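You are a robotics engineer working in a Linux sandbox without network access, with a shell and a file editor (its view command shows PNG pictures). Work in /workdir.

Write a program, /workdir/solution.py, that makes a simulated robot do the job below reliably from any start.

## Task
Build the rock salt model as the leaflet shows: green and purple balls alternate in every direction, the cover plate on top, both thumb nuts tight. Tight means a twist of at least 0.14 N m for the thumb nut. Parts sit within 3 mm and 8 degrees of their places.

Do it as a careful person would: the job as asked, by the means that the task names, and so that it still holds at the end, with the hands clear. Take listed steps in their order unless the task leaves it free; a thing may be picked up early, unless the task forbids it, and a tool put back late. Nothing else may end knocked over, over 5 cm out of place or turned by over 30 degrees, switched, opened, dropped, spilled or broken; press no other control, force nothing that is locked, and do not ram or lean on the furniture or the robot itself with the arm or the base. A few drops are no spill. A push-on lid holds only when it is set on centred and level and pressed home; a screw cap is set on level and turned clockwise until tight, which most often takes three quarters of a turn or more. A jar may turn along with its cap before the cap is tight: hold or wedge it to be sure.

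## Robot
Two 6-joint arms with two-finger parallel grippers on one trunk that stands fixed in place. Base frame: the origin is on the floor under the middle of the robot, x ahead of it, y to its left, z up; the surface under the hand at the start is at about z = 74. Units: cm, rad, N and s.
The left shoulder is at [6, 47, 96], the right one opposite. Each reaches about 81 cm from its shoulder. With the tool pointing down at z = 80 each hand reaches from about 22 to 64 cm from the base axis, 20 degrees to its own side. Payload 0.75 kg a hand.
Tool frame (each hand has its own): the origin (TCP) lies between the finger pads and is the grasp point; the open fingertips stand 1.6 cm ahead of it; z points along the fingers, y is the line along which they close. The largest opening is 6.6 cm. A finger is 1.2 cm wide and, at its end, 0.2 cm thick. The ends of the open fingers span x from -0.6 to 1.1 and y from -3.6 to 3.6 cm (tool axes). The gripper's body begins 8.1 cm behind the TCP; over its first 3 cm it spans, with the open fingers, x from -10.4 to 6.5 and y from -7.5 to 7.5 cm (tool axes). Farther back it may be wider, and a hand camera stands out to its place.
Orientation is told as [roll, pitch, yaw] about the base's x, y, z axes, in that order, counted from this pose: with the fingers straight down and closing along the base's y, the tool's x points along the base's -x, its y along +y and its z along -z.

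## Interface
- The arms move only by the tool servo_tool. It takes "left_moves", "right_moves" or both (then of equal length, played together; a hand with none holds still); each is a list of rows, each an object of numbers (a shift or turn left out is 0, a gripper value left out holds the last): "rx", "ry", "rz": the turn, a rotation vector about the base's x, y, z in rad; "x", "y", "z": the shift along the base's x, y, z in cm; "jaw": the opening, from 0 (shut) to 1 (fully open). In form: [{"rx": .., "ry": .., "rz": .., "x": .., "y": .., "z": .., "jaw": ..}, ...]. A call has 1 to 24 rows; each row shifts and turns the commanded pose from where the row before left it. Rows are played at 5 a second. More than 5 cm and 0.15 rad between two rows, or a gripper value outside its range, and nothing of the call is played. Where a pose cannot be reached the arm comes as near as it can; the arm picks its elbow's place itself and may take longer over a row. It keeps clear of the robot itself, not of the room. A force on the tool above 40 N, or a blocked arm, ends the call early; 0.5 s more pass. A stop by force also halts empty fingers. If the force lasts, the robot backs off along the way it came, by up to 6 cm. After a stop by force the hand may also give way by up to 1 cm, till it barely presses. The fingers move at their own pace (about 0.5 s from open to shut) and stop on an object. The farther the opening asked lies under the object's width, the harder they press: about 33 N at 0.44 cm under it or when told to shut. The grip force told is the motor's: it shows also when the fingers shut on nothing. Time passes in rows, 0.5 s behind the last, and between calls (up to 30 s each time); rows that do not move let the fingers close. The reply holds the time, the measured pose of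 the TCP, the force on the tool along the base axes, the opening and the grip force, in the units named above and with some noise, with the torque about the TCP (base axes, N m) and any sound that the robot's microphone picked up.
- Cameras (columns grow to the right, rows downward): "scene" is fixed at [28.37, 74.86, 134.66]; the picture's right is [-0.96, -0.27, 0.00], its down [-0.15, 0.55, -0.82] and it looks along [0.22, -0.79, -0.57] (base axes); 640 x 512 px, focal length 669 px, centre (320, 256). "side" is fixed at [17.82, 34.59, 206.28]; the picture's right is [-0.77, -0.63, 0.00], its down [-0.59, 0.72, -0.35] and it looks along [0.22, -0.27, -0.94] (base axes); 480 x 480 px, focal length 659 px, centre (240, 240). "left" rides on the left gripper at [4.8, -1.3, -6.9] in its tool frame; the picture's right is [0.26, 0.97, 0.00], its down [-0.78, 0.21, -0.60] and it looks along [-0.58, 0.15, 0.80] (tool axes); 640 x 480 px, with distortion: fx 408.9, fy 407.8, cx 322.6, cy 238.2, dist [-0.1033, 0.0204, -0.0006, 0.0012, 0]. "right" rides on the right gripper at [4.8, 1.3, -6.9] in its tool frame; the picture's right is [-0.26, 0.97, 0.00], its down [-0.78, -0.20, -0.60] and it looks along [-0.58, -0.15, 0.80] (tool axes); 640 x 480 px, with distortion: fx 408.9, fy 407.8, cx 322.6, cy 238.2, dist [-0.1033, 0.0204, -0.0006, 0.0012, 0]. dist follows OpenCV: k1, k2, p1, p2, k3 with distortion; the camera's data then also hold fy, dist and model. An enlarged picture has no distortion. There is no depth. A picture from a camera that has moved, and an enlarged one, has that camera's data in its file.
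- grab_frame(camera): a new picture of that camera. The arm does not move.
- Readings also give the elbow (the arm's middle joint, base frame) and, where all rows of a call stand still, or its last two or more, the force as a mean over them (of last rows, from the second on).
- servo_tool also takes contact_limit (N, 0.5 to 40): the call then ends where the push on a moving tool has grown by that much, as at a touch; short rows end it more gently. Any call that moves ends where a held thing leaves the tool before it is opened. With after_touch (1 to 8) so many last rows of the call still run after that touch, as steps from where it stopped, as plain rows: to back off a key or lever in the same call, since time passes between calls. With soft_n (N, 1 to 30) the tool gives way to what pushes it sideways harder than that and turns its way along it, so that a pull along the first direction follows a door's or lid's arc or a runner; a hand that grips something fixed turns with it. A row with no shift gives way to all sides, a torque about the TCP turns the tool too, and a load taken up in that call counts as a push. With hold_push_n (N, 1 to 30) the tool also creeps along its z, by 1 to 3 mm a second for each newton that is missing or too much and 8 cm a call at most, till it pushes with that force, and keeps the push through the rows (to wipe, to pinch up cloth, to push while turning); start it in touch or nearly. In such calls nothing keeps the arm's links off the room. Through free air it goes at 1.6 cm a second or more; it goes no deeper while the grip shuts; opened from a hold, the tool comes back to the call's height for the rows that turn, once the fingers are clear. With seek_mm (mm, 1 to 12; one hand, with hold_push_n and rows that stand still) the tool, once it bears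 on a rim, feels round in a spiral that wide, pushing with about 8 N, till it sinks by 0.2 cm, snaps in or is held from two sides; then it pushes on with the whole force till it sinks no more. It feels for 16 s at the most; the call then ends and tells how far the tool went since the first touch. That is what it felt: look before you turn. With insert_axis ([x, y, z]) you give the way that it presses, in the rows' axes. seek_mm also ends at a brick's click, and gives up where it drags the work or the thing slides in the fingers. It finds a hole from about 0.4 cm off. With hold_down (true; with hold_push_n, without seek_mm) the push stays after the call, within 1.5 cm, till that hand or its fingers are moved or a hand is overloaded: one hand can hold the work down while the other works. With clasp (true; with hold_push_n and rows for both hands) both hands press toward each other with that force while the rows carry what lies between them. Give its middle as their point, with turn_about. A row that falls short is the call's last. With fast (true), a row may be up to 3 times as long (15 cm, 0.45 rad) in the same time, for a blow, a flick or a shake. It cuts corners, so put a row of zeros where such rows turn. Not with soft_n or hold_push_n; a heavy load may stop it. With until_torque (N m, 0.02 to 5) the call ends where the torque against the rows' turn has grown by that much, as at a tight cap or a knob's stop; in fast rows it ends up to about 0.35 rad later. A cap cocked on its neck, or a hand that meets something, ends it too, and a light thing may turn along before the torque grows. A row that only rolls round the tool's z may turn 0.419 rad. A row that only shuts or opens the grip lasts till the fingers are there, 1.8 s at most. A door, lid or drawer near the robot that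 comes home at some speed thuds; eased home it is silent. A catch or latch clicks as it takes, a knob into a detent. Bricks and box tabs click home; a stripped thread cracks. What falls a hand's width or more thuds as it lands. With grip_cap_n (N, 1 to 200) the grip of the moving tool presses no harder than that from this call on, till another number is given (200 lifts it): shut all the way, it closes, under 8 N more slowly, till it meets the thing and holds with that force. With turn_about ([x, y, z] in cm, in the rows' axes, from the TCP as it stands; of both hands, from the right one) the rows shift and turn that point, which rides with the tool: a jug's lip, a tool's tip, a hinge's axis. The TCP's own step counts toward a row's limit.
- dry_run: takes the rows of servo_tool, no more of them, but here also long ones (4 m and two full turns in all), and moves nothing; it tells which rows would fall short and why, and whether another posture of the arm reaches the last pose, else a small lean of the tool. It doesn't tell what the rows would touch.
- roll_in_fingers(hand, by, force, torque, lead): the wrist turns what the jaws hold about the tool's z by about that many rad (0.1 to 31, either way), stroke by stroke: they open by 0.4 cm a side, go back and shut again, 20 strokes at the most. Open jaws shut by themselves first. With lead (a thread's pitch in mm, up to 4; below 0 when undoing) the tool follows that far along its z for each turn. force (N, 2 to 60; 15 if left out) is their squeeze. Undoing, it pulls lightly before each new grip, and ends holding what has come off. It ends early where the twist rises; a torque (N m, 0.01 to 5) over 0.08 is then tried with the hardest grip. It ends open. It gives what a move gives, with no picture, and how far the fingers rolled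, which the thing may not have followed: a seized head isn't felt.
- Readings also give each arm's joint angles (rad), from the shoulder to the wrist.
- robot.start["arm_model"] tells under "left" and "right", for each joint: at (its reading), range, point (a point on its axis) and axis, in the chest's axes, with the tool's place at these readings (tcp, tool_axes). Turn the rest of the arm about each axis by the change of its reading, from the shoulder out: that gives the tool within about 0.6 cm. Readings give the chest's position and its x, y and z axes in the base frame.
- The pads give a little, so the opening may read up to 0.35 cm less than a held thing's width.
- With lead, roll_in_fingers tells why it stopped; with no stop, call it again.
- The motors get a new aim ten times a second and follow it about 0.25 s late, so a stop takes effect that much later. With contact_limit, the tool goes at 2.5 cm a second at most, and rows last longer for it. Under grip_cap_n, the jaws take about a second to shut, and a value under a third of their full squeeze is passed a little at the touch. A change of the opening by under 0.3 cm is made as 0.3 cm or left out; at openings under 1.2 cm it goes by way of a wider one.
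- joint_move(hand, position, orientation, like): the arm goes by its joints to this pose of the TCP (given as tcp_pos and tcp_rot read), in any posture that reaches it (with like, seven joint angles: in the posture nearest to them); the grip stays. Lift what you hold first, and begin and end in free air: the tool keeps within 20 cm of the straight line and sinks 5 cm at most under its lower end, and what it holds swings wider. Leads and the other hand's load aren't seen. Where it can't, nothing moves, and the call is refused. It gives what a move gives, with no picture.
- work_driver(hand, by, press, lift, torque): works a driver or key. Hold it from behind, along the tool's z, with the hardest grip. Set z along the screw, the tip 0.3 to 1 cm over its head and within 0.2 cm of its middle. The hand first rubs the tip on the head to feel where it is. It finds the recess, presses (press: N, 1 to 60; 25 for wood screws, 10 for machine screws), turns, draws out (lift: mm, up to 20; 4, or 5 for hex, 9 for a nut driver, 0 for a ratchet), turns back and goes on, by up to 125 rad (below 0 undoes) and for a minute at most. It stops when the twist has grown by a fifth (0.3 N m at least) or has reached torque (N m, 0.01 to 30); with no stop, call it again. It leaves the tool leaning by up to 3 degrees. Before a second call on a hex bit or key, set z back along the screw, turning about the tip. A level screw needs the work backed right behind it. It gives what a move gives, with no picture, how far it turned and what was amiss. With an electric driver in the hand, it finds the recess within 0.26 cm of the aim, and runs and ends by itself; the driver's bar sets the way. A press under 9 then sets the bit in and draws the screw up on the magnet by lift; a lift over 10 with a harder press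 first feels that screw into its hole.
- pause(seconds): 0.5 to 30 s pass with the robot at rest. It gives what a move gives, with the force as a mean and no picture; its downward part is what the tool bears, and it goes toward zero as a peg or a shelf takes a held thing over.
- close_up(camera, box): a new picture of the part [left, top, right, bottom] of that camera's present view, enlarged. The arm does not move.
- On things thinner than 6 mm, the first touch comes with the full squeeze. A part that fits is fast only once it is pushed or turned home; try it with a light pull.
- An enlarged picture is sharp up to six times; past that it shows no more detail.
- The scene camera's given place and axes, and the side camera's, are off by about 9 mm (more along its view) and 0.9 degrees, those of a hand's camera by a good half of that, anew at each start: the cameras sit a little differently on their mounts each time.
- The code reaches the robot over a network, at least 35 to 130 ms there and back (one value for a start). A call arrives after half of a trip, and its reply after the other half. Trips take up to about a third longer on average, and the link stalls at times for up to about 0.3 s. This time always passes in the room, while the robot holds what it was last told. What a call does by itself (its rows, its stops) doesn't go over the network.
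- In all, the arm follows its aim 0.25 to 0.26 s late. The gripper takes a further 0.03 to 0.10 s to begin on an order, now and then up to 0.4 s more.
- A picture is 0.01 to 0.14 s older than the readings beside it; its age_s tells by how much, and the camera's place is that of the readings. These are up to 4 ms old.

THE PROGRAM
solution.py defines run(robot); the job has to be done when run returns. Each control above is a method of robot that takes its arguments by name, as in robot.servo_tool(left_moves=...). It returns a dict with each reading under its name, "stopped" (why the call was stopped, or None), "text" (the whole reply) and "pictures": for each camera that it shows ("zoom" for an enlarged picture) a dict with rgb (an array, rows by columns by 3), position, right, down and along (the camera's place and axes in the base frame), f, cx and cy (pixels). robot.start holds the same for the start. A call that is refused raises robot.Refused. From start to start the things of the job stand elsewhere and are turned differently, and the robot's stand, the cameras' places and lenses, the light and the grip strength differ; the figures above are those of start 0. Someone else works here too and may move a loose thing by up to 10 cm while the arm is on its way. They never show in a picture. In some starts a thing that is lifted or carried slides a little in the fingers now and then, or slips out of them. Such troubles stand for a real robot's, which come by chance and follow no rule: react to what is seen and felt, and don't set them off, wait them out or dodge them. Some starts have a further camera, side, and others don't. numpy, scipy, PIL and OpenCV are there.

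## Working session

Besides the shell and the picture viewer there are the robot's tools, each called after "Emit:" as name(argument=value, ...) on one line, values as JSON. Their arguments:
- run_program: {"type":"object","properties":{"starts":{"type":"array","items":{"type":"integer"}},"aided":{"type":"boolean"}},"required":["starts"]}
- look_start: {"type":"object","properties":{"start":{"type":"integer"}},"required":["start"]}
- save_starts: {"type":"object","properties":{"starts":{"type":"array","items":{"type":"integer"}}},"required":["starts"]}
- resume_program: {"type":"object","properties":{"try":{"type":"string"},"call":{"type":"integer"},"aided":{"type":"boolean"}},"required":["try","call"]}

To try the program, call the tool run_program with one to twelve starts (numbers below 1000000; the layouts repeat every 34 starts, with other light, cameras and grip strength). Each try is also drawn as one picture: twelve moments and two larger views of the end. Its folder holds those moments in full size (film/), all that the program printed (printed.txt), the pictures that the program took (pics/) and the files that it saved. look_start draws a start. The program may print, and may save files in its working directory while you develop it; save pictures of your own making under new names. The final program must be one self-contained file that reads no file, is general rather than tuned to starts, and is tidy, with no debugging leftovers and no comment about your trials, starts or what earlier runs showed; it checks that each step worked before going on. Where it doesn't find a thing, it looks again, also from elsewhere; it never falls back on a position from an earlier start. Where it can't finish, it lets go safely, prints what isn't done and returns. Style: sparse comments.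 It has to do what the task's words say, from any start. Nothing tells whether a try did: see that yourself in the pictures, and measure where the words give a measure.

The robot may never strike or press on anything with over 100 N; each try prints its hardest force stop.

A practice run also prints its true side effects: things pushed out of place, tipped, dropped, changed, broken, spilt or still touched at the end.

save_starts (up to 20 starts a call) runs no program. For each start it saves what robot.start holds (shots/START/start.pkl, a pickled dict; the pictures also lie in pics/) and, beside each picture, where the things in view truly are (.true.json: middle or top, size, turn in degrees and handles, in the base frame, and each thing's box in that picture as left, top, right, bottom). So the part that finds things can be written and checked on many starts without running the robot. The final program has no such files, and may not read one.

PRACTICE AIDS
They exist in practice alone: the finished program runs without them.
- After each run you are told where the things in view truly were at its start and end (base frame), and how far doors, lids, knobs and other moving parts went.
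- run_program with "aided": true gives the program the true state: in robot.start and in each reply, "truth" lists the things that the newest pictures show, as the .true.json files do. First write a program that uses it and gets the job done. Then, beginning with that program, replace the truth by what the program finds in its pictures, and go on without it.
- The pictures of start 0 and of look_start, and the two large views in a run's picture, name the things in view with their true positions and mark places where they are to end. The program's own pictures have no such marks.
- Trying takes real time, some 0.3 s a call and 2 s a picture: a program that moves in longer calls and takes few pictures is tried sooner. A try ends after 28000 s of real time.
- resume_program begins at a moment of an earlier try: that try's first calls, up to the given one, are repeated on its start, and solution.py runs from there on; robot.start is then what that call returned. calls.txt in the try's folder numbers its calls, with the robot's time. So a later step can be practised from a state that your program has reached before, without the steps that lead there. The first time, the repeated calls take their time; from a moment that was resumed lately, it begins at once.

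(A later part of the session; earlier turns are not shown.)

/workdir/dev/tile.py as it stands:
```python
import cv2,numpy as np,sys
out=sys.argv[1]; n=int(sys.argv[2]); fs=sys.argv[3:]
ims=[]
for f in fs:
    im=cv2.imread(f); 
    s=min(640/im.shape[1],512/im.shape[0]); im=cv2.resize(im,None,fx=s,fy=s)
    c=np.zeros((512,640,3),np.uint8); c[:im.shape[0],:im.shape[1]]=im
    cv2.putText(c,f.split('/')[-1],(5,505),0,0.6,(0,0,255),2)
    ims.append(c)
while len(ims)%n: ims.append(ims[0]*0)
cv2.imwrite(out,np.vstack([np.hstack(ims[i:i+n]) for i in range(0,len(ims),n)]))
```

View /workdir/dev/t.png

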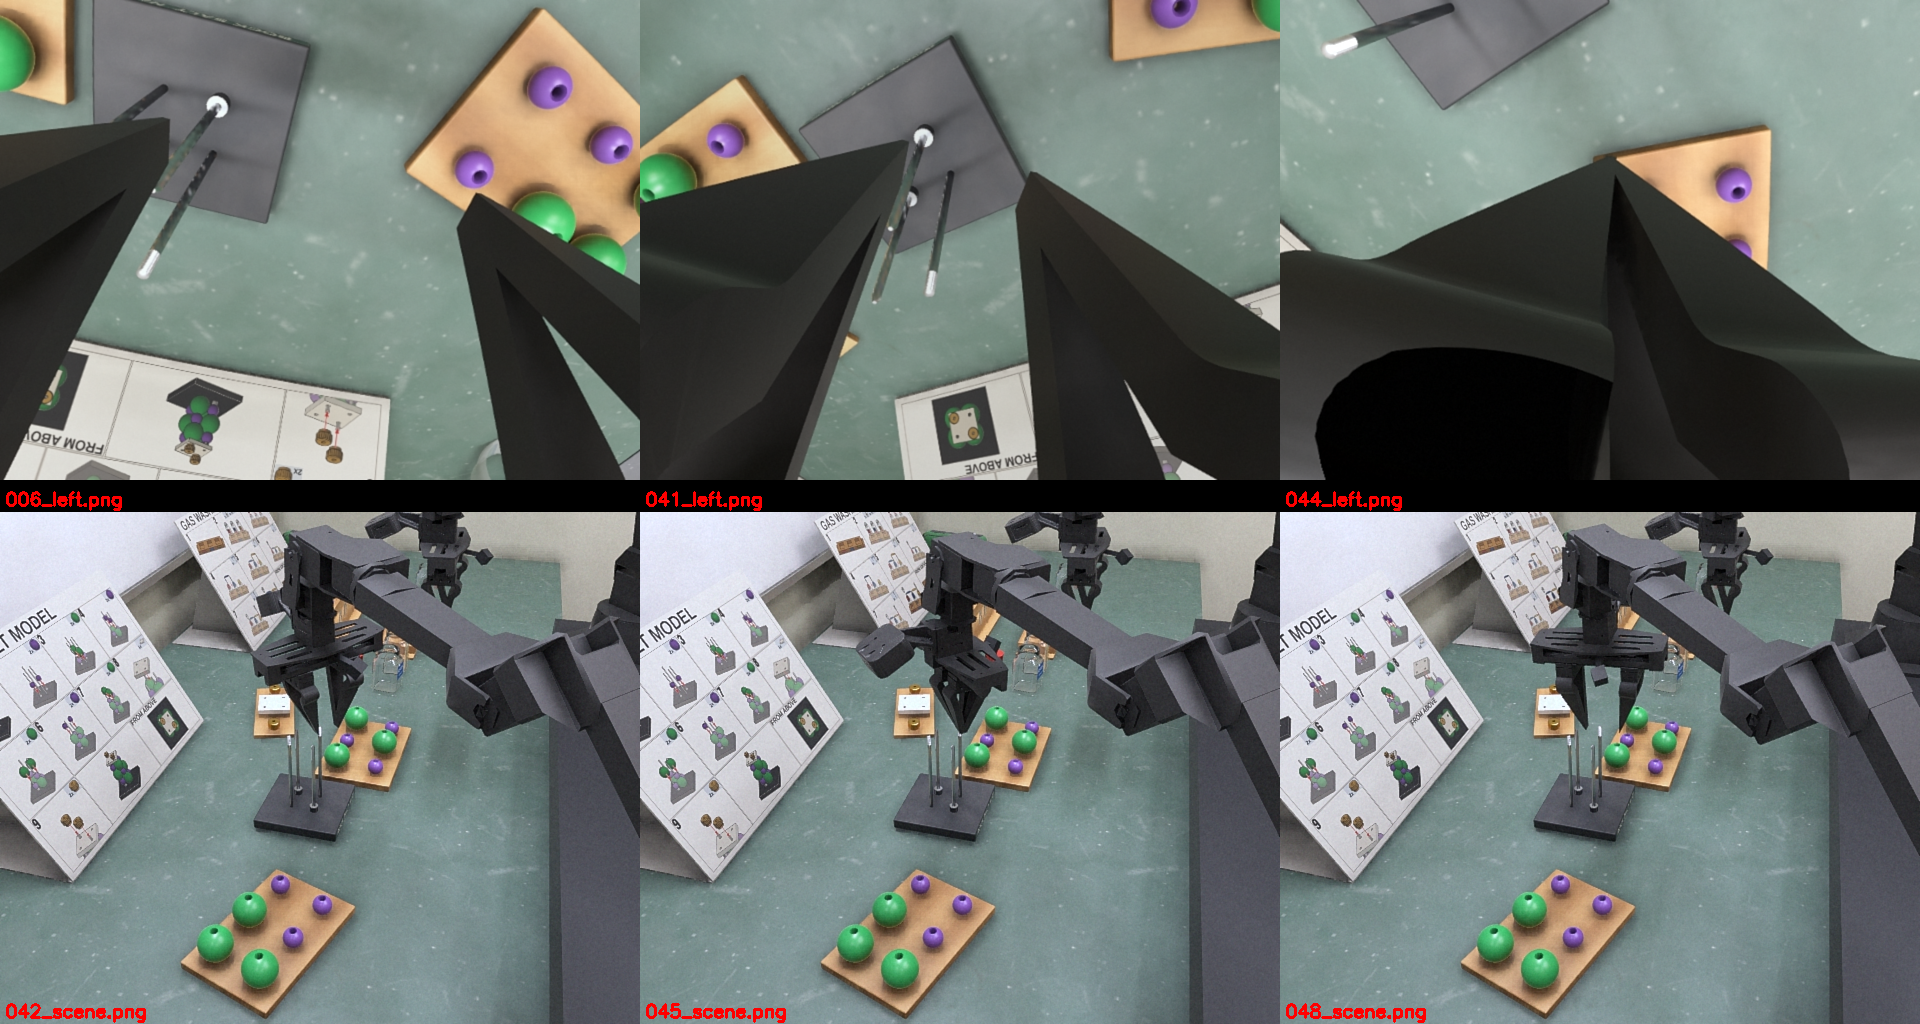

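```bash
cd /workdir
cat > dev/lib0.py <<'E'
import numpy as np, cv2, time, pickle
from scipy.spatial.transform import Rotation as Ro
R0=np.diag([-1.,1,-1])
SH={'left':np.array([6,47,96.]),'right':np.array([6,-47,96.])}
def ori(az,tilt):
    z=np.array([np.sin(tilt)*np.cos(az),np.sin(tilt)*np.sin(az),-np.cos(tilt)]);y=np.array([-np.sin(az),np.cos(az),0])
    return np.c_[np.cross(y,z),y,z]
def rad(h,p): return np.arctan2(p[1]-SH[h][1],p[0]-SH[h][0])
D=np.pi/180
class Bot:
    def __init__(s,robot):
        s.robot=robot;s.r=robot.start;s.log=[]
    def pose(s,h):
        return np.array(s.r[h+'_tcp_pos']),Ro.from_euler('xyz',s.r[h+'_tcp_rot']).as_matrix()@R0
    def rows(s,d,w,step=3,jaw=None):
        n=int(max(1,np.ceil(np.linalg.norm(d)/step),np.ceil(np.linalg.norm(w)/.13)))
        row=dict(zip(['x','y','z','rx','ry','rz'],map(float,np.r_[d,w]/n)))
        if jaw is not None: row['jaw']=jaw
        return [row]*n
    def rel(s,h,d,w=(0,0,0),step=3,jaw=None,tail=0,say=True,**kw):
        rows=s.rows(np.array(d,float),np.array(w,float),step,jaw)+[{'x':0.}]*tail
        for i in range(0,len(rows),24):
            s.r=r=s.robot.servo_tool(**{h+'_moves':rows[i:i+24]},**kw)
            if r['stopped']: break
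        if say: print('rel',h,np.round(d,2),'->',r[h+'_tcp_pos'],r[h+'_tcp_rot'],r[h+'_contact_force'],r[h+'_finger_gap'],r['stopped'],r['time_s'])
        return r
    def go(s,h,p,R=None,n=1,**kw):
        for i in range(n):
            p0,Ra=s.pose(h)
            w=np.zeros(3) if R is None else Ro.from_matrix(R@Ra.T).as_rotvec()
            r=s.rel(h,np.array(p)-p0,w,**kw)
        return r
    def pic(s,c):
        r=s.robot.grab_frame(camera=c)
        s.log.append((c,{k:v for k,v in s.r.items() if k!='pictures'},r))
        return r['pictures'][c]
    def zoom(s,c,box):
        r=s.robot.close_up(camera=c,box=[int(b) for b in box])
        s.log.append((c+'z',{k:v for k,v in s.r.items() if k!='pictures'},r))
        return r['pictures']['zoom']
    def save(s): pickle.dump(s.log,open('log.pkl','wb'))
E
cat dev/lib0.py - > solution.py <<'E'
def run(robot):
    b=Bot(robot)
    for h,tg in (('left',[51.5,1]),('right',[51.5,1]),('right',[69.2,-11.6])):
      for z in (90,76):
        for t in (20,30,40,50):
            p0,Ra=b.pose(h);R=ori(rad(h,tg),t*D)
            d=np.r_[tg,z]-p0;w=Ro.from_matrix(R@Ra.T).as_rotvec()
            r=robot.dry_run(**{h+'_moves':[dict(zip(['x','y','z','rx','ry','rz'],map(float,np.r_[d,w])))]})
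            print(h,tg,z,t,r['text'])
    h='left';az=rad(h,[51.5,1])
    b.go(h,[45,8,97],ori(az,40*D));b.pic(h)
    b.go(h,[49.9,2.6,91],ori(az,40*D),n=2);b.pic(h);b.pic('scene')
    for i in range(6): b.rel(h,[0.05,-0.05,0])
    for i in range(8): b.rel(h,[-0.05,0.05,0])
    for i in range(6): b.rel(h,[0.05,0.05,0])
    for i in range(8): b.rel(h,[-0.05,-0.05,0])
    for i in range(6): b.rel(h,[0,0,0.07])
    for i in range(8): b.rel(h,[0,0,-0.07])
    b.go(h,[45,8,92],ori(az,40*D));b.pic(h)
    b.go(h,[41,3,90],ori(0,10*D),jaw=0)
    b.go(h,[42,3,78],ori(0,10*D),n=2);b.pic('scene')
    b.rel(h,[0,0,-3],step=.3,contact_limit=4);b.pic('scene')
    b.rel(h,[0,0,.6])
    for i in range(12):
        b.rel(h,[.5,0,0],step=.25,tail=2)
    b.pic('scene')
    b.rel(h,[-2,0,0]);b.rel(h,[0,0,15]);b.pic('scene')
    b.save()
E
```

```text
(no output)
```

Emit:
run_program(starts=[5])

```text
start 5: the program ran to its end; ended at 67 s after 97 calls; force stops 0; side effects: none; picture: runs/005_start5/film.png
truly, at the start (base frame, cm): sodium ball middle [50.2, -21.1, 76.3], turned -87.0 degrees; sodium ball middle [44.3, -27.4, 76.3], turned -87.0 degrees; chloride ball middle [50.5, -27.1, 77.2], turned -87.0 degrees; chloride ball middle [49.9, -15.1, 77.2], turned -87.0 degrees; sodium ball middle [43.7, -15.5, 76.3], turned -87.0 degrees; sodium ball middle [56.2, 20.2, 76.3], turned -80.0 degrees; chloride ball middle [44.0, -21.5, 77.2], turned -87.0 degrees; chloride ball middle [55.2, 26.1, 77.2], turned -80.0 degrees; sodium ball middle [50.1, 19.1, 76.3], turned -80.0 degrees; sodium ball middle [49.1, 25.0, 76.3], turned -80.0 degrees; chloride ball middle [54.1, 32.0, 77.2], turned -80.0 degrees; chloride ball middle [48.0, 30.9, 77.2],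 turned -80.0 degrees; cover plate middle [62.9, -20.4, 76.0], turned -67.0 degrees; thumb nut middle [60.4, -14.6, 75.5], turned 113.0 degrees; thumb nut middle [65.5, -26.3, 75.5], turned 113.0 degrees; lattice stand middle [51.5, 1.0, 80.9], turned -90.0 degrees
truly, at the end (base frame, cm): sodium ball middle [50.2, -21.1, 76.3], turned -87.0 degrees; sodium ball middle [44.3, -27.4, 76.3], turned -87.0 degrees; chloride ball middle [50.5, -27.1, 77.2], turned -87.0 degrees; chloride ball middle [49.9, -15.1, 77.2], turned -87.0 degrees; sodium ball middle [43.7, -15.5, 76.3], turned -87.0 degrees; sodium ball middle [56.2, 20.2, 76.3], turned -80.0 degrees; chloride ball middle [44.0, -21.5, 77.2], turned -87.0 degrees; chloride ball middle [55.2, 26.1, 77.2], turned -80.0 degrees; sodium ball middle [50.1, 19.1, 76.3], turned -80.0 degrees; sodium ball middle [49.1, 25.0, 76.3], turned -80.0 degrees; chloride ball middle [54.1, 32.0, 77.2], turned -80.0 degrees; chloride ball middle [48.0, 30.9, 77.2], turned -80.0 degrees; cover plate middle [62.9, -20.4, 76.0], turned -67.0 degrees; thumb nut middle [60.4, -14.6, 75.5], turned 113.0 degrees; thumb nut middle [65.5, -26.3, 75.5], turned 113.0 degrees; lattice stand middle [52.4, 0.5, 80.9], turned -88.0 degrees
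3] [0.005, -0.691, -0.798] [1.9, -0.2, 0.2] 6.61 None 37.1
rel left [ 0.    0.   -0.07] -> [49.98, 2.17, 90.6] [0.005, -0.694, -0.798] [4.8, -3.7, -0.3] 6.61 None 37.9
rel left [ 0.    0.   -0.07] -> [49.97, 2.16, 90.6] [0.005, -0.694, -0.798] [3.2, -1.0, -0.2] 6.61 None 38.7
rel left [-4.97  5.84  1.4 ] -> [44.8, 7.39, 91.9] [-0.004, -0.696, -0.796] [6.2, -8.7, -1.1] 6.61 None 39.9
rel left [-3.8  -4.39 -1.9 ] -> [41.2, 3.8, 90.64] [0.028, -0.199, -0.001] [-8.0, 10.9, -2.0] 0.0 None 42.1
rel left [  0.8   -0.8  -12.64] -> [41.64, 2.35, 78.65] [-0.012, -0.186, -0.004] [1.2, -2.1, 2.7] 0.0 None 43.7
rel left [ 0.36  0.65 -0.65] -> [42.14, 3.1, 77.87] [-0.005, -0.171, 0.012] [-0.9, -0.6, 2.1] 0.0 None 44.5
rel left [ 0  0 -3] -> [42.08, 3.14, 75.71] [-0.005, -0.169, 0.007] [-2.8, 3.4, 0.6] 0.0 stopped in row 10 (left hand): the force on the tool changed by as much as was asked; the commanded pose now lies on the row's line, as far along as the tool got 47.1
rel left [0.  0.  0.6] -> [42.0, 3.3, 75.71] [0.004, -0.164, 0.007] [2.2, -2.0, -3.3] 0.0 None 48.0
rel left [0.5 0.  0. ] -> [42.21, 3.1, 76.19] [0.0, -0.166, 0.005] [-7.6, 8.1, 0.3] 0.0 None 49.3
rel left [0.5 0.  0. ] -> [42.79, 2.98, 76.6] [-0.005, -0.171, 0.007] [-10.2, 11.6, 3.3] 0.0 None 50.7
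rel left [0.5 0.  0. ] -> [43.29, 2.98, 76.6] [-0.005, -0.169, 0.005] [-10.7, 12.5, 2.4] 0.0 None 52.1
rel left [0.5 0.  0. ] -> [43.78, 2.96, 76.64] [-0.007, -0.169, 0.005] [-10.5, 12.0, 2.4] 0.0 None 53.5
rel left [0.5 0.  0. ] -> [44.26, 2.89, 76.6] [-0.007, -0.169, 0.005] [-10.9, 11.5, 2.4] 0.0 None 54.9
rel left [0.5 0.  0. ] -> [44.57, 2.82, 76.59] [-0.005, -0.168, 0.003] [-13.1, 13.3, 3.7] 0.0 None 56.2
rel left [0.5 0.  0. ] -> [44.61, 2.72, 76.63] [0.0, -0.161, 0.001] [-17.3, 17.0, 7.0] 0.0 None 57.6
rel left [0.5 0.  0. ] -> [44.66, 2.45, 76.66] [0.0, -0.154, -0.002] [-22.2, 21.5, 8.4] 0.0 None 59.0
rel left [0.5 0.  0. ] -> [44.79, 2.15, 76.67] [0.0, -0.15, -0.009] [-23.9, 20.7, 9.4] 0.0 None 60.4
rel left [0.5 0.  0. ] -> [44.96, 1.92, 76.69] [0.002, -0.147, -0.016] [-22.6, 19.2, 10.4] 0.0 None 61.7
rel left [0.5 0.  0. ] -> [45.18, 1.7, 76.71] [0.004, -0.145, -0.023] [-23.4, 19.5, 11.1] 0.0 None 63.1
rel left [0.5 0.  0. ] -> [45.52, 1.43, 76.7] [0.0, -0.145, -0.026] [-24.3, 19.0, 10.1] 0.0 None 64.5
rel left [-2  0  0] -> [45.42, 1.88, 76.56] [-0.015, -0.174, -0.019] [9.1, -13.7, 0.9] 0.0 None 65.3
rel left [ 0  0 15] -> [46.04, 2.82, 90.37] [0.007, -0.159, 0.003] [-5.3, 6.0, -3.5] 0.0 None 66.9
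```

```bash
cd /workdir; d=$(ls -d runs/* | tail -1); head -c 9000 $d/printed.txt; ls $d/pics/*.png; python3 dev/tile.py dev/t.png 3 $(ls $d/pics/*.png | tail -n +5)
```

```text
left [51.5, 1] 90 20 every row is in reach
left [51.5, 1] 90 30 every row is in reach
left [51.5, 1] 90 40 every row is in reach
left [51.5, 1] 90 50 every row is in reach
left [51.5, 1] 76 20 every row is in reach
left [51.5, 1] 76 30 every row is in reach
left [51.5, 1] 76 40 every row is in reach
left [51.5, 1] 76 50 every row is in reach
right [51.5, 1] 90 20 every row is in reach
right [51.5, 1] 90 30 every row is in reach
right [51.5, 1] 90 40 every row is in reach
right [51.5, 1] 90 50 every row is in reach
right [51.5, 1] 76 20 every row is in reach
right [51.5, 1] 76 30 every row is in reach
right [51.5, 1] 76 40 every row is in reach
right [51.5, 1] 76 50 every row is in reach
right [69.2, -11.6] 90 20 right hand would fall short: row 1 (row 1: the arm is stretched; short by 10.7 cm and 0.157 rad; no clear posture reaches the last pose from here)
right [69.2, -11.6] 90 30 right hand would fall short: row 1 (row 1: the arm is stretched; short by 5.3 cm and 0.105 rad; no clear posture reaches the last pose from here; it does with the tool turned by [0.262, -0.454, 0.0] rad about the base axes)
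right [69.2, -11.6] 90 40 every row is in reach
right [69.2, -11.6] 90 50 every row is in reach
right [69.2, -11.6] 76 20 right hand would fall short: row 1 (row 1: joint 2 at its end (1 is at the shoulder); short by 8.4 cm and 0.105 rad; no clear posture reaches the last pose from here)
right [69.2, -11.6] 76 30 right hand would fall short: row 1 (row 1: joint 2 at its end (1 is at the shoulder); short by 3.8 cm and 0.052 rad; no clear posture reaches the last pose from here; it does with the tool turned by [0.262, -0.454, 0.0] rad about the base axes)
right [69.2, -11.6] 76 40 right hand would fall short: row 1 (row 1: joint 2 at its end (1 is at the shoulder); short by 0.7 cm and 0.017 rad; no clear posture reaches the last pose from here; it does with the tool turned by [0.262, -0.454, 0.0] rad about the base axes)
right [69.2, -11.6] 76 50 every row is in reach
rel left [10.31  1.32 -4.33] -> [44.84, 7.97, 96.27] [-0.021, -0.67, -0.791] [8.0, -8.7, -1.3] 6.61 None 3.9
rel left [ 5.06 -5.37 -5.27] -> [49.78, 3.47, 91.4] [0.0, -0.709, -0.789] [-7.8, 8.5, 0.9] 6.61 None 5.3
rel left [ 0.12 -0.87 -0.4 ] -> [49.97, 2.4, 91.09] [0.004, -0.701, -0.796] [-7.4, 9.7, 0.9] 6.61 None 6.1
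rel left [ 0.05 -0.05  0.  ] -> [50.0, 2.37, 91.03] [0.005, -0.7, -0.798] [-8.2, 9.3, 0.0] 6.61 None 7.0
rel left [ 0.05 -0.05  0.  ] -> [50.1, 2.27, 90.98] [0.005, -0.7, -0.798] [-7.5, 8.9, -0.1] 6.61 None 7.8
rel left [ 0.05 -0.05  0.  ] -> [50.12, 2.24, 91.02] [0.005, -0.7, -0.798] [-8.1, 9.6, -0.2] 6.61 None 8.6
rel left [ 0.05 -0.05  0.  ] -> [50.16, 2.18, 91.08] [0.005, -0.7, -0.798] [-7.6, 9.2, -0.5] 6.61 None 9.3
rel left [ 0.05 -0.05  0.  ] -> [50.24, 2.11, 91.01] [0.005, -0.7, -0.798] [-9.3, 9.5, 0.3] 6.61 None 10.1
rel left [ 0.05 -0.05  0.  ] -> [50.26, 2.04, 91.04] [0.005, -0.698, -0.798] [-9.3, 9.7, 0.0] 6.61 None 10.9
rel left [-0.05  0.05  0.  ] -> [50.27, 2.03, 91.05] [0.005, -0.7, -0.798] [-5.8, 7.1, -0.3] 6.61 None 11.7
rel left [-0.05  0.05  0.  ] -> [50.27, 2.02, 91.05] [0.005, -0.7, -0.798] [-5.8, 6.5, 0.4] 6.61 None 12.4
rel left [-0.05  0.05  0.  ] -> [50.27, 2.01, 91.05] [0.005, -0.7, -0.798] [-1.8, 1.6, 1.6] 6.61 None 13.2
rel left [-0.05  0.05  0.  ] -> [50.29, 1.99, 91.07] [0.005, -0.702, -0.797] [4.6, -3.9, 1.8] 6.61 None 14.0
rel left [-0.05  0.05  0.  ] -> [50.28, 1.99, 91.06] [0.005, -0.702, -0.797] [3.4, -3.2, 1.0] 6.61 None 14.8
rel left [-0.05  0.05  0.  ] -> [50.24, 2.04, 90.86] [0.005, -0.7, -0.798] [7.6, -5.0, 1.1] 6.61 None 15.5
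rel left [-0.05  0.05  0.  ] -> [50.21, 2.06, 90.8] [0.005, -0.698, -0.798] [5.7, -6.1, 0.6] 6.61 None 16.3
rel left [-0.05  0.05  0.  ] -> [50.06, 2.19, 90.45] [0.005, -0.693, -0.798] [6.9, -5.1, -0.7] 6.61 None 17.1
rel left [0.05 0.05 0.  ] -> [50.05, 2.19, 90.46] [0.005, -0.693, -0.798] [4.1, -3.2, -1.1] 6.61 None 17.8
rel left [0.05 0.05 0.  ] -> [50.04, 2.19, 90.46] [0.005, -0.693, -0.798] [3.6, -4.3, -0.7] 6.61 None 18.6
rel left [0.05 0.05 0.  ] -> [50.02, 2.16, 90.47] [0.002, -0.694, -0.794] [6.0, -8.0, -0.1] 6.61 None 19.4
rel left [0.05 0.05 0.  ] -> [50.01, 2.15, 90.47] [0.0, -0.694, -0.794] [3.8, -5.6, -1.3] 6.61 None 20.1
rel left [0.05 0.05 0.  ] -> [50.0, 2.15, 90.47] [0.0, -0.695, -0.796] [2.7, -3.3, 0.0] 6.61 None 20.9
rel left [0.05 0.05 0.  ] -> [49.98, 2.13, 90.47] [0.0, -0.695, -0.798] [5.1, -6.0, -0.9] 6.61 None 21.7
rel left [-0.05 -0.05  0.  ] -> [49.98, 2.14, 90.47] [0.0, -0.695, -0.798] [4.8, -5.8, -0.1] 6.61 None 22.5
rel left [-0.05 -0.05  0.  ] -> [49.99, 2.15, 90.47] [0.0, -0.695, -0.798] [3.7, -2.9, -1.1] 6.61 None 23.2
rel left [-0.05 -0.05  0.  ] -> [50.0, 2.16, 90.47] [0.002, -0.695, -0.799] [4.9, -4.1, -0.6] 6.61 None 24.0
rel left [-0.05 -0.05  0.  ] -> [50.0, 2.17, 90.47] [0.004, -0.693, -0.801] [4.5, -5.0, -0.3] 6.61 None 24.8
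rel left [-0.05 -0.05  0.  ] -> [50.01, 2.2, 90.47] [0.004, -0.693, -0.799] [3.4, -2.3, -0.8] 6.61 None 25.6
rel left [-0.05 -0.05  0.  ] -> [50.03, 2.21, 90.44] [0.005, -0.693, -0.799] [4.7, -4.3, -0.4] 6.61 None 26.3
rel left [-0.05 -0.05  0.  ] -> [50.05, 2.23, 90.44] [0.005, -0.693, -0.798] [2.3, -1.6, -1.5] 6.61 None 27.1
rel left [-0.05 -0.05  0.  ] -> [50.05, 2.23, 90.44] [0.006, -0.693, -0.796] [4.4, -3.6, -1.4] 6.61 None 27.9
rel left [0.   0.   0.07] -> [50.04, 2.22, 90.45] [0.005, -0.693, -0.798] [4.1, -2.6, -1.3] 6.61 None 28.6
rel left [0.   0.   0.07] -> [50.03, 2.22, 90.45] [0.005, -0.693, -0.798] [3.9, -3.1, -1.6] 6.61 None 29.4
rel left [0.   0.   0.07] -> [50.0, 2.24, 90.43] [0.005, -0.691, -0.797] [3.9, -1.6, -2.9] 6.61 None 30.2
rel left [0.   0.   0.07] -> [49.96, 2.27, 90.44] [0.005, -0.689, -0.798] [2.1, -1.3, -2.7] 6.61 None 30.9
rel left [0.   0.   0.07] -> [49.92, 2.3, 90.41] [0.005, -0.686, -0.798] [0.4, 0.6, -2.9] 6.61 None 31.7
rel left [0.   0.   0.07] -> [49.91, 2.3, 90.43] [0.005, -0.686, -0.798] [2.3, -0.6, -2.1] 6.61 None 32.5
rel left [ 0.    0.   -0.07] -> [49.91, 2.29, 90.45] [0.005, -0.686, -0.798] [3.1, -1.7, -2.2] 6.61 None 33.3
rel left [ 0.    0.   -0.07] -> [49.91, 2.28, 90.46] [0.005, -0.686, -0.798] [3.1, -2.0, -1.1] 6.61 None 34.1
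rel left [ 0.    0.   -0.07] -> [49.92, 2.26, 90.48] [0.005, -0.688, -0.798] [3.8, -2.9, -1.0] 6.61 None 34.8
rel left [ 0.    0.   -0.07] -> [49.9, 2.26, 90.49] [0.005, -0.69, -0.797] [4.8, -2.1, -0.3] 6.61 None 35.6
rel left [ 0.    0.   -0.07] -> [49.9, 2.25, 90.5] [0.005, -0.69, -0.797] [2.3, -1.0, -1.5] 6.61 None 36.4
rel left [ 0.    0.   -0.07] -> [49.92, 2.22, 90.53] [0.005, -0.691, -0.798] [1.9, -0.2, 0.2] 6.61 None 37.1
rel left [ 0.    0.   -0.07] -> [49.98, 2.17, 90.6] [0.005, -0.694, -0.798] [4.8, -3.7, -0.3] 6.61 None 37.9
rel left [ 0.    0.   -0.07] -> [49.97, 2.16, 90.6] [0.005, -0.694, -0.798] [3.2, -1.0, -0.2] 6.61 None 38.7
rel left [-4.97  5.84  1.4 ] -> [44.8, 7.39, 91.9] [-0.004, -0.696, -0.796] [6.2, -8.7, -1.1] 6.61 None 39.9
rel left [-3.8  -4.39 -1.9 ] -> [41.2, 3.8, 90.64] [0.028, -0.199, -0.001] [-8.0, 10.9, -2.0] 0.0 None 42.1
rel left [  0.8   -0.8  -12.64] -> [41.64, 2.35, 78.65] [-0.012, -0.186, -0.004] [1.2, -2.1, 2.7] 0.0 None 43.7
rel left [ 0.36  0.65 -0.65] -> [42.14, 3.1, 77.87] [-0.005, -0.171, 0.012] [-0.9, -0.6, 2.1] 0.0 None 44.5
rel left [ 0  0 -3] -> [42.08, 3.14, 75.71] [-0.005, -0.169, 0.007] [-2.8, 3.4, 0.6] 0.0 stopped in row 10 (left hand): the force on the tool changed by as much as was asked; the commanded pose now lies on the row's line, as far along as the tool got 47.1
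rel left [0.  0.  0.6] -> [42.0, 3.3, 75.71] [0.004, -0.164, 0.007] [2.2, -2.0, -3.3] 0.0 None 48.0
rel left [0.5 0.  0. ] -> [42.21, 3.1, 76.19] [0.0, -0.166, 0.005] [-7.6, 8.1, 0.3] 0.0 None 49.3
rel left [0.5 0.  0. ] -> [42.79, 2.98, 76.6] [-0.005, -0.171, 0.007] [-10.2, 11.6, 3.3] 0.0 None 50.7
rel left [0.5 0.  0. ] -> [43.29, 2.98, 76.6] [-0.005, -0.169, 0.005] [-10.7, 12.5, 2.4] 0.0 None 52.1
rel left [0.5 0.  0. ] -> [43.78, 2.96, 76.64] [-0.007, -0.169, 0.005] [-10.5, 12.0, 2.4] 0.0 None 53.5
rel left [0.5 0.  0. ] -> [44.26, 2.89, 76.6] [-0.007, -0.169, 0.005] [-10.9, 11.5, 2.4] 0.0 None 54.9
rel left [0.5 0.  0. ] -> [44.57, 2.82, 76.59] [-0.005, -0.168, 0.003] [-13.1, 13.3, 3.7] 0.0 None 56.2
rel left [0.5 0.  0. ] -> [44.61, 2.72, 76.63] [0.0, -0.161, 0.001] [-17.3, 17.0, 7.0] 0.0 None 57.6
rel left [0.5 0.  0. ] -> [44.66, 2.45, 76.66] [0.0, -0.154, -0.002] [-22.2, 21.5, 8.4] 0.0 None 59.0
rel left [0.5 0.  0. ] -> [44.79, 2.15, 76.67] [0.0, -0.15, -0.009] [-23.9, 20.7, 9.4] 0.0 None 60.4
rel left [0.5 0.  0. ] -> [44.96, 1.92, 76.69] [0.002, -0.147, -0.016] [-22.6, 19.2, 10.4] 0.0 None 61.7
rel left [0.5 0.  0. ] -> [45.18, 1.7, 76.71] [0.004, -0.145, -0.023] [-23.4, 19.5, 11.1] 0.0 None 63.1
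rel left [0.5 0.  0. ] -> [45.52, 1.43, 76.7] [0.0, -0.145, -0.026] [-24.3, 19.0, 10.1] 0.0 None 64.5
rel left [-2  0  0] -> [45.42, 1.88, 76.56] [-0.015, -0.174, -0.019] [9.1, -13.7, 0.9] 0.0 None 65.3
rel left [ 0  0 15] -> [46.04, 2.8runs/005_start5/pics/000_left.png
runs/005_start5/pics/000_right.png
runs/005_start5/pics/000_scene.png
runs/005_start5/pics/000_side.png
runs/005_start5/pics/026_left.png
runs/005_start5/pics/030_left.png
runs/005_start5/pics/031_scene.png
runs/005_start5/pics/081_left.png
runs/005_start5/pics/086_scene.png
runs/005_start5/pics/088_scene.png
runs/005_start5/pics/105_scene.png
runs/005_start5/pics/108_scene.png
```

View /workdir/dev/t.png

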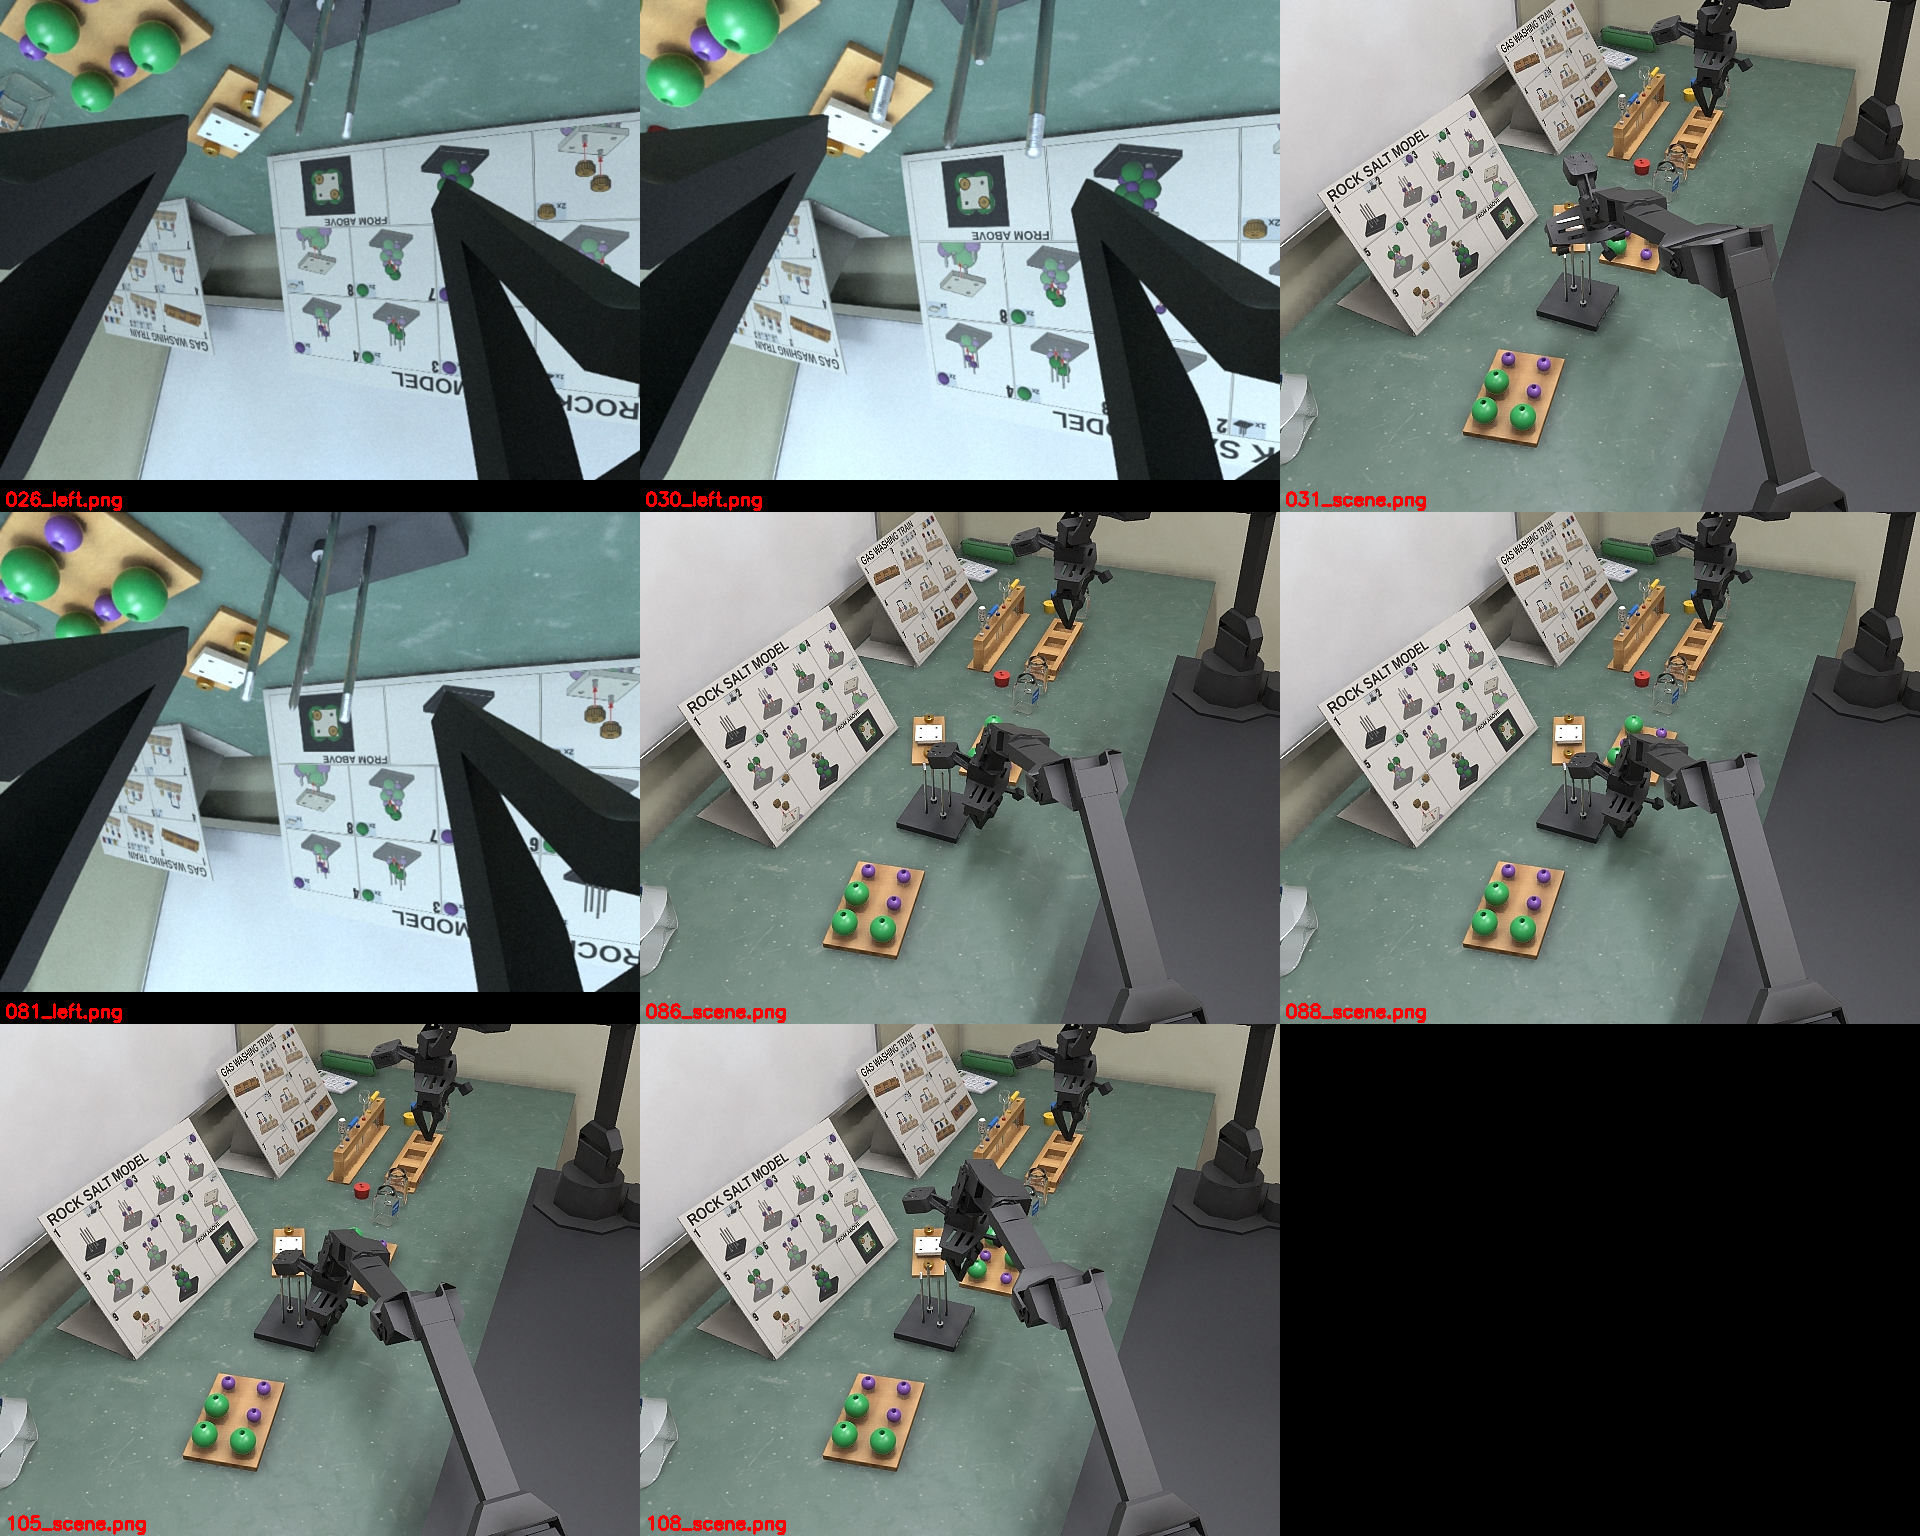

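```bash
cd /workdir
cat > dev/kin.py <<'E'
class Kin:
    def __init__(s,start,h):
        m=start['arm_model'][h];k=[0,1,3,4,5,6]
        C=np.array(start['chest axes']).T;c=np.array(start['chest position'])
        c=np.array([0,0,96.]);C=np.eye(3)
        s.at=np.array(m['at'])[k];s.ax=np.array(m['axis'])[k]@C.T;s.ax/=np.linalg.norm(s.ax,axis=1)[:,None]
        s.pt=np.array(m['point'])[k]@C.T+c;s.p=C@m['tcp']+c
        s.R=Ro.from_matrix(C@np.array(m['tool_axes']).T).as_matrix()
    def fk(s,q,jac=False):
        R=np.eye(3);t=np.zeros(3);A=[];P=[]
        for a,p,d in zip(s.ax,s.pt,np.array(q)-s.at):
            A.append(R@a);P.append(R@p+t)
            Q=Ro.from_rotvec(a*d).as_matrix()
            t=t+R@(p-Q@p);R=R@Q
        p=R@s.p+t;R=R@s.R
        if jac:
            A=np.array(A);return p,R,np.r_[np.cross(A,p-np.array(P)).T,A.T]
        return p,R
    def ik(s,p,R,q):
        q=np.array(q,float)
        for i in range(60):
            p0,Ra,J=s.fk(q,True)
            e=np.r_[p-p0,20*Ro.from_matrix(R@Ra.T).as_rotvec()];J[3:]*=20
            d=np.linalg.solve(J.T@J+1e-2*np.eye(6),J.T@e);q+=d*min(1,.3/(np.abs(d).max()+1e-12))
            if np.abs(d).max()<1e-6:break
        return q
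def jq(r,h): return np.array(r[h+'_joint angles'])[[0,1,3,4,5,6]]
E
cat dev/lib0.py dev/kin.py - > solution.py <<'E'
def run(robot):
    b=Bot(robot);h='left';K=Kin(robot.start,h);az=rad(h,[51.5,1])
    cmd=list(b.pose(h));out=[]
    def to(p,R,n=None,tail=0):
        d=p-cmd[0];w=Ro.from_matrix(R@cmd[1].T).as_rotvec()
        b.rel(h,d,w,say=False,tail=tail);cmd[:]=[p,R]
    to(np.array([46,7,93.]),ori(az,35*D))
    q0=K.ik(*cmd,jq(b.r,h))
    for j in range(6):
        stp=[.002,.002,.002,.004,.004,.004][j]
        seq=[10]+list(range(9,-11,-1))+list(range(-9,11))+[0]
        for k in seq:
            q=q0.copy();q[j]+=k*stp
            to(*K.fk(q))
            out.append((j,q,{k:v for k,v in b.r.items() if k!='text'}))
    pickle.dump((robot.start['arm_model'],out),open('j.pkl','wb'))
    print('truth' in b.r)
E
```

```text
(no output)
```

Emit:
run_program(starts=[5])

```text
start 5: the program ran to its end; ended at 199 s after 253 calls; force stops 0; side effects: none; picture: runs/006_start5/film.png
truly, at the start (base frame, cm): sodium ball middle [50.2, -21.1, 76.3], turned -87.0 degrees; sodium ball middle [44.3, -27.4, 76.3], turned -87.0 degrees; chloride ball middle [50.5, -27.1, 77.2], turned -87.0 degrees; chloride ball middle [49.9, -15.1, 77.2], turned -87.0 degrees; sodium ball middle [43.7, -15.5, 76.3], turned -87.0 degrees; sodium ball middle [56.2, 20.2, 76.3], turned -80.0 degrees; chloride ball middle [44.0, -21.5, 77.2], turned -87.0 degrees; chloride ball middle [55.2, 26.1, 77.2], turned -80.0 degrees; sodium ball middle [50.1, 19.1, 76.3], turned -80.0 degrees; sodium ball middle [49.1, 25.0, 76.3], turned -80.0 degrees; chloride ball middle [54.1, 32.0, 77.2], turned -80.0 degrees; chloride ball middle [48.0, 30.9, 77.2], turned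 -80.0 degrees; cover plate middle [62.9, -20.4, 76.0], turned -67.0 degrees; thumb nut middle [60.4, -14.6, 75.5], turned 113.0 degrees; thumb nut middle [65.5, -26.3, 75.5], turned 113.0 degrees; lattice stand middle [51.5, 1.0, 80.9], turned -90.0 degrees
truly, at the end (base frame, cm): sodium ball middle [50.2, -21.1, 76.3], turned -87.0 degrees; sodium ball middle [44.3, -27.4, 76.3], turned -87.0 degrees; chloride ball middle [50.5, -27.1, 77.2], turned -87.0 degrees; chloride ball middle [49.9, -15.1, 77.2], turned -87.0 degrees; sodium ball middle [43.7, -15.5, 76.3], turned -87.0 degrees; sodium ball middle [56.2, 20.2, 76.3], turned -80.0 degrees; chloride ball middle [44.0, -21.5, 77.2], turned -87.0 degrees; chloride ball middle [55.2, 26.1, 77.2], turned -80.0 degrees; sodium ball middle [50.1, 19.1, 76.3], turned -80.0 degrees; sodium ball middle [49.1, 25.0, 76.3], turned -80.0 degrees; chloride ball middle [54.1, 32.0, 77.2], turned -80.0 degrees; chloride ball middle [48.0, 30.9, 77.2], turned -80.0 degrees; cover plate middle [62.9, -20.4, 76.0], turned -67.0 degrees; thumb nut middle [60.4, -14.6, 75.5], turned 113.0 degrees; thumb nut middle [65.5, -26.3, 75.5], turned 113.0 degrees; lattice stand middle [51.5, 1.0, 80.9], turned -90.0 degrees
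False
```

```bash
cd /workdir; python3 -c "import matplotlib; print(matplotlib.__version__)"; d=$(ls -d runs/* | tail -1); cat dev/lib0.py dev/kin.py - > dev/a.py <<E
m,out=pickle.load(open('$d/j.pkl','rb'))
st={'arm_model':m,'chest axes':np.eye(3),'chest position':[0,0,96]};K=Kin(st,'left')
for j in range(6):
    C=[];Q=[];Q2=[];E=[]
    for jj,q,r in out:
        if jj!=j: continue
        p=np.array(r['left_tcp_pos']);R=Ro.from_euler('xyz',r['left_tcp_rot']).as_matrix()@R0
        C.append(q[j]);Q.append(jq(r,'left')[j]);Q2.append(K.ik(p,R,q)[j]);E.append(K.fk(jq(r,'left'))[0]-p)
    c=C[-1]
    print(j,'fk err',np.round(np.mean(E,0),3),np.round(np.std(E,0),3))
    print(' cmd',' '.join('%3d'%round(1000*(x-c)) for x in C))
    print(' red',' '.join('%3d'%round(1000*(x-c)) for x in Q))
    print(' ik ',' '.join('%3d'%round(1000*(x-c)) for x in Q2))
E
python3 dev/a.py
```

```text
0 fk err [-0.007 -0.005  0.044] [0.033 0.03  0.032]
 cmd  20  18  16  14  12  10   8   6   4   2   0  -2  -4  -6  -8 -10 -12 -14 -16 -18 -20 -18 -16 -14 -12 -10  -8  -6  -4  -2   0   2   4   6   8  10  12  14  16  18  20   0
 red   5   7   7   7   7   5   5   5   1   1  -2  -4  -6  -9 -11 -13 -14 -16 -20 -21 -23 -23 -23 -23 -23 -23 -21 -20 -18 -16 -14 -13  -9  -9  -9  -6   0   3   3   5   7   0
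 ik    5   6   6   5   5   6   5   4   2   1  -3  -5  -6  -9 -11 -13 -15 -16 -20 -20 -22 -22 -22 -22 -23 -22 -22 -20 -17 -16 -14 -13 -10 -10  -9  -6  -2   2   3   6   7  -1
1 fk err [-0.002  0.015  0.019] [0.025 0.03  0.032]
 cmd  20  18  16  14  12  10   8   6   4   2   0  -2  -4  -6  -8 -10 -12 -14 -16 -18 -20 -18 -16 -14 -12 -10  -8  -6  -4  -2   0   2   4   6   8  10  12  14  16  18  20   0
 red   8   8   8   8   8   8   8   8   8   8   8   8   8   8   7   5   3   1  -2  -2  -6  -6  -6  -6  -6  -6  -6  -6  -6  -6  -6  -6  -6  -6  -6   0   0   3   3   7   8   8
 ik   10   9   9  10   9  10  10  10  10   9   9   9   9   8   8   5   3   2  -1  -2  -4  -4  -5  -5  -5  -5  -5  -6  -6  -5  -6  -6  -4  -5  -4   0   1   3   4   8   9  10
2 fk err [-0.028 -0.008 -0.005] [0.022 0.025 0.042]
 cmd  20  18  16  14  12  10   8   6   4   2   0  -2  -4  -6  -8 -10 -12 -14 -16 -18 -20 -18 -16 -14 -12 -10  -8  -6  -4  -2   0   2   4   6   8  10  12  14  16  18  20   0
 red  21  21  21  21  21  21  19  17  15  10  10  10  10   7   5  -2  -4  -4  -4  -6 -11 -11 -11 -11 -11 -11  -9  -7   0   0   0   1   5   7  12  14  14  14  15  22  22  15
 ik   19  22  21  22  20  19  18  18  17  10  10   9  10   7   6  -3  -3  -4  -5  -5 -11 -11 -12 -10 -11 -11  -8  -7   0   0   2   1   5   6  11  14  14  14  15  24  23  16
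3 fk err [-0.04  -0.037  0.008] [0.015 0.014 0.039]
 cmd  40  36  32  28  24  20  16  12   8   4   0  -4  -8 -12 -16 -20 -24 -28 -32 -36 -40 -36 -32 -28 -24 -20 -16 -12  -8  -4   0   4   8  12  16  20  24  28  32  36  40   0
 red  76  76  74  72  71  67  67  67  46  46  51  51  39  32  32  25  23  16  16   9   8   8  16  16  25  25  36  36  36  36  57  57  57  57  57  57  64  72  72  79  86  60
 ik   78  78  73  73  71  67  63  63  44  49  52  52  39  31  31  26  26  18  17  10   8   8  15  15  25  25  38  32  38  37  57  57  55  55  58  56  62  76  74  79  85  60
4 fk err [-0.017  0.007 -0.039] [0.038 0.039 0.033]
 cmd  40  36  32  28  24  20  16  12   8   4   0  -4  -8 -12 -16 -20 -24 -28 -32 -36 -40 -36 -32 -28 -24 -20 -16 -12  -8  -4   0   4   8  12  16  20  24  28  32  36  40   0
 red  50  54  50  47  47  31  31  24  24  20  15  13   8   8   0  -7  -7 -13 -13 -20 -20 -20 -16 -16  -6  -7  -7   0   0   5   5  10  17  17  27  27  36  36  47  47  45  12
 ik   48  53  48  45  45  31  31  21  21  22  15  12   7  10  -1  -7  -7 -14 -14 -21 -21 -20 -18 -18  -8  -7 -10  -1  -1   5   5  11  16  16  26  25  35  36  44  44  44  11
5 fk err [0.003 0.002 0.012] [0.015 0.021 0.045]
 cmd  40  36  32  28  24  20  16  12   8   4   0  -4  -8 -12 -16 -20 -24 -28 -32 -36 -40 -36 -32 -28 -24 -20 -16 -12  -8  -4   0   4   8  12  16  20  24  28  32  36  40   0
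 red -20 -20 -20 -20 -20 -36 -36 -36 -36 -53 -52 -52 -52 -67 -67 -67 -76 -76 -76 -83 -83 -83 -83 -83 -80 -80 -80 -60 -62 -50 -48 -53 -38 -38 -38 -31 -31 -18 -18 -11 -11 -46
 ik  -19 -23 -23 -21 -17 -35 -35 -36 -37 -51 -52 -53 -49 -69 -70 -70 -76 -76 -76 -87 -87 -88 -88 -82 -83 -83 -83 -60 -66 -49 -49 -52 -35 -36 -36 -29 -29 -15 -19 -11 -13 -46Traceback (most recent call last):
  File "<string>", line 1, in <module>
    import matplotlib; print(matplotlib.__version__)
    ^^^^^^^^^^^^^^^^^
ModuleNotFoundError: No module named 'matplotlib'
```

```bash
cd /workdir
cat dev/lib0.py dev/kin.py - > solution.py <<'E'
def proj(c,P):
    d=np.array(P)-c['position'];z=d@c['along']
    return np.array([c['cx']+c['f']*(d@c['right'])/z,c['cy']+c['f']*(d@c['down'])/z])
def run(robot):
    b=Bot(robot);T=robot.start['truth']
    def zat(cam,P,w):
        c=b.pic(cam);u=proj(c,P)
        x=np.clip(u[0]-w/2,0,640-w);y=np.clip(u[1]-w*3/8,0,480-w*3/4)
        b.zoom(cam,[x,y,x+w,y+w*3/4])
    h='left';az=rad(h,[51.5,1])
    b.go(h,[45,8,97],ori(az,40*D))
    b.go(h,[49.5,4.6,90],ori(az+.35,50*D),n=2);zat(h,[51.5,1,87],280)
    b.go(h,[47,5,84],ori(az+.35,50*D),n=2);zat(h,[51.5,1,80],400)
    b.go(h,[44,8,95],ori(az,20*D),n=1)
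    b.go(h,[44,6,85],ori(az+.3,10*D),n=1);zat(h,[51.5,1,76],200)
    b.go(h,[40,12,95],ori(az,10*D),n=1)
    for name,w in(('sodium ball',140),('chloride ball',200)):
        t=[x for x in T if x['name']==name and x['centre'][1]>0][0]['centre']
        b.go(h,np.array(t)+[-3,1,7],ori(rad(h,t),5*D),n=2);zat(h,t,w)
    b.go(h,[40,25,98],ori(0,0))
    h='right'
    for name,w in(('thumb nut',160),('cover plate',300)):
        t=[x for x in T if x['name']==name][0]['centre']
        b.go(h,np.array(t)+[-3,-1,12],ori(rad(h,t),20*D),n=2);zat(h,t,w*.7)
        b.go(h,np.array(t)+[-1,-.5,4],ori(rad(h,t),40*D),n=2);zat(h,t,w)
        b.go(h,np.array(t)+[-3,-1,12],ori(rad(h,t),20*D),n=1)
    print('truth' in b.r)
    b.save()
E
```

```text
(no output)
```

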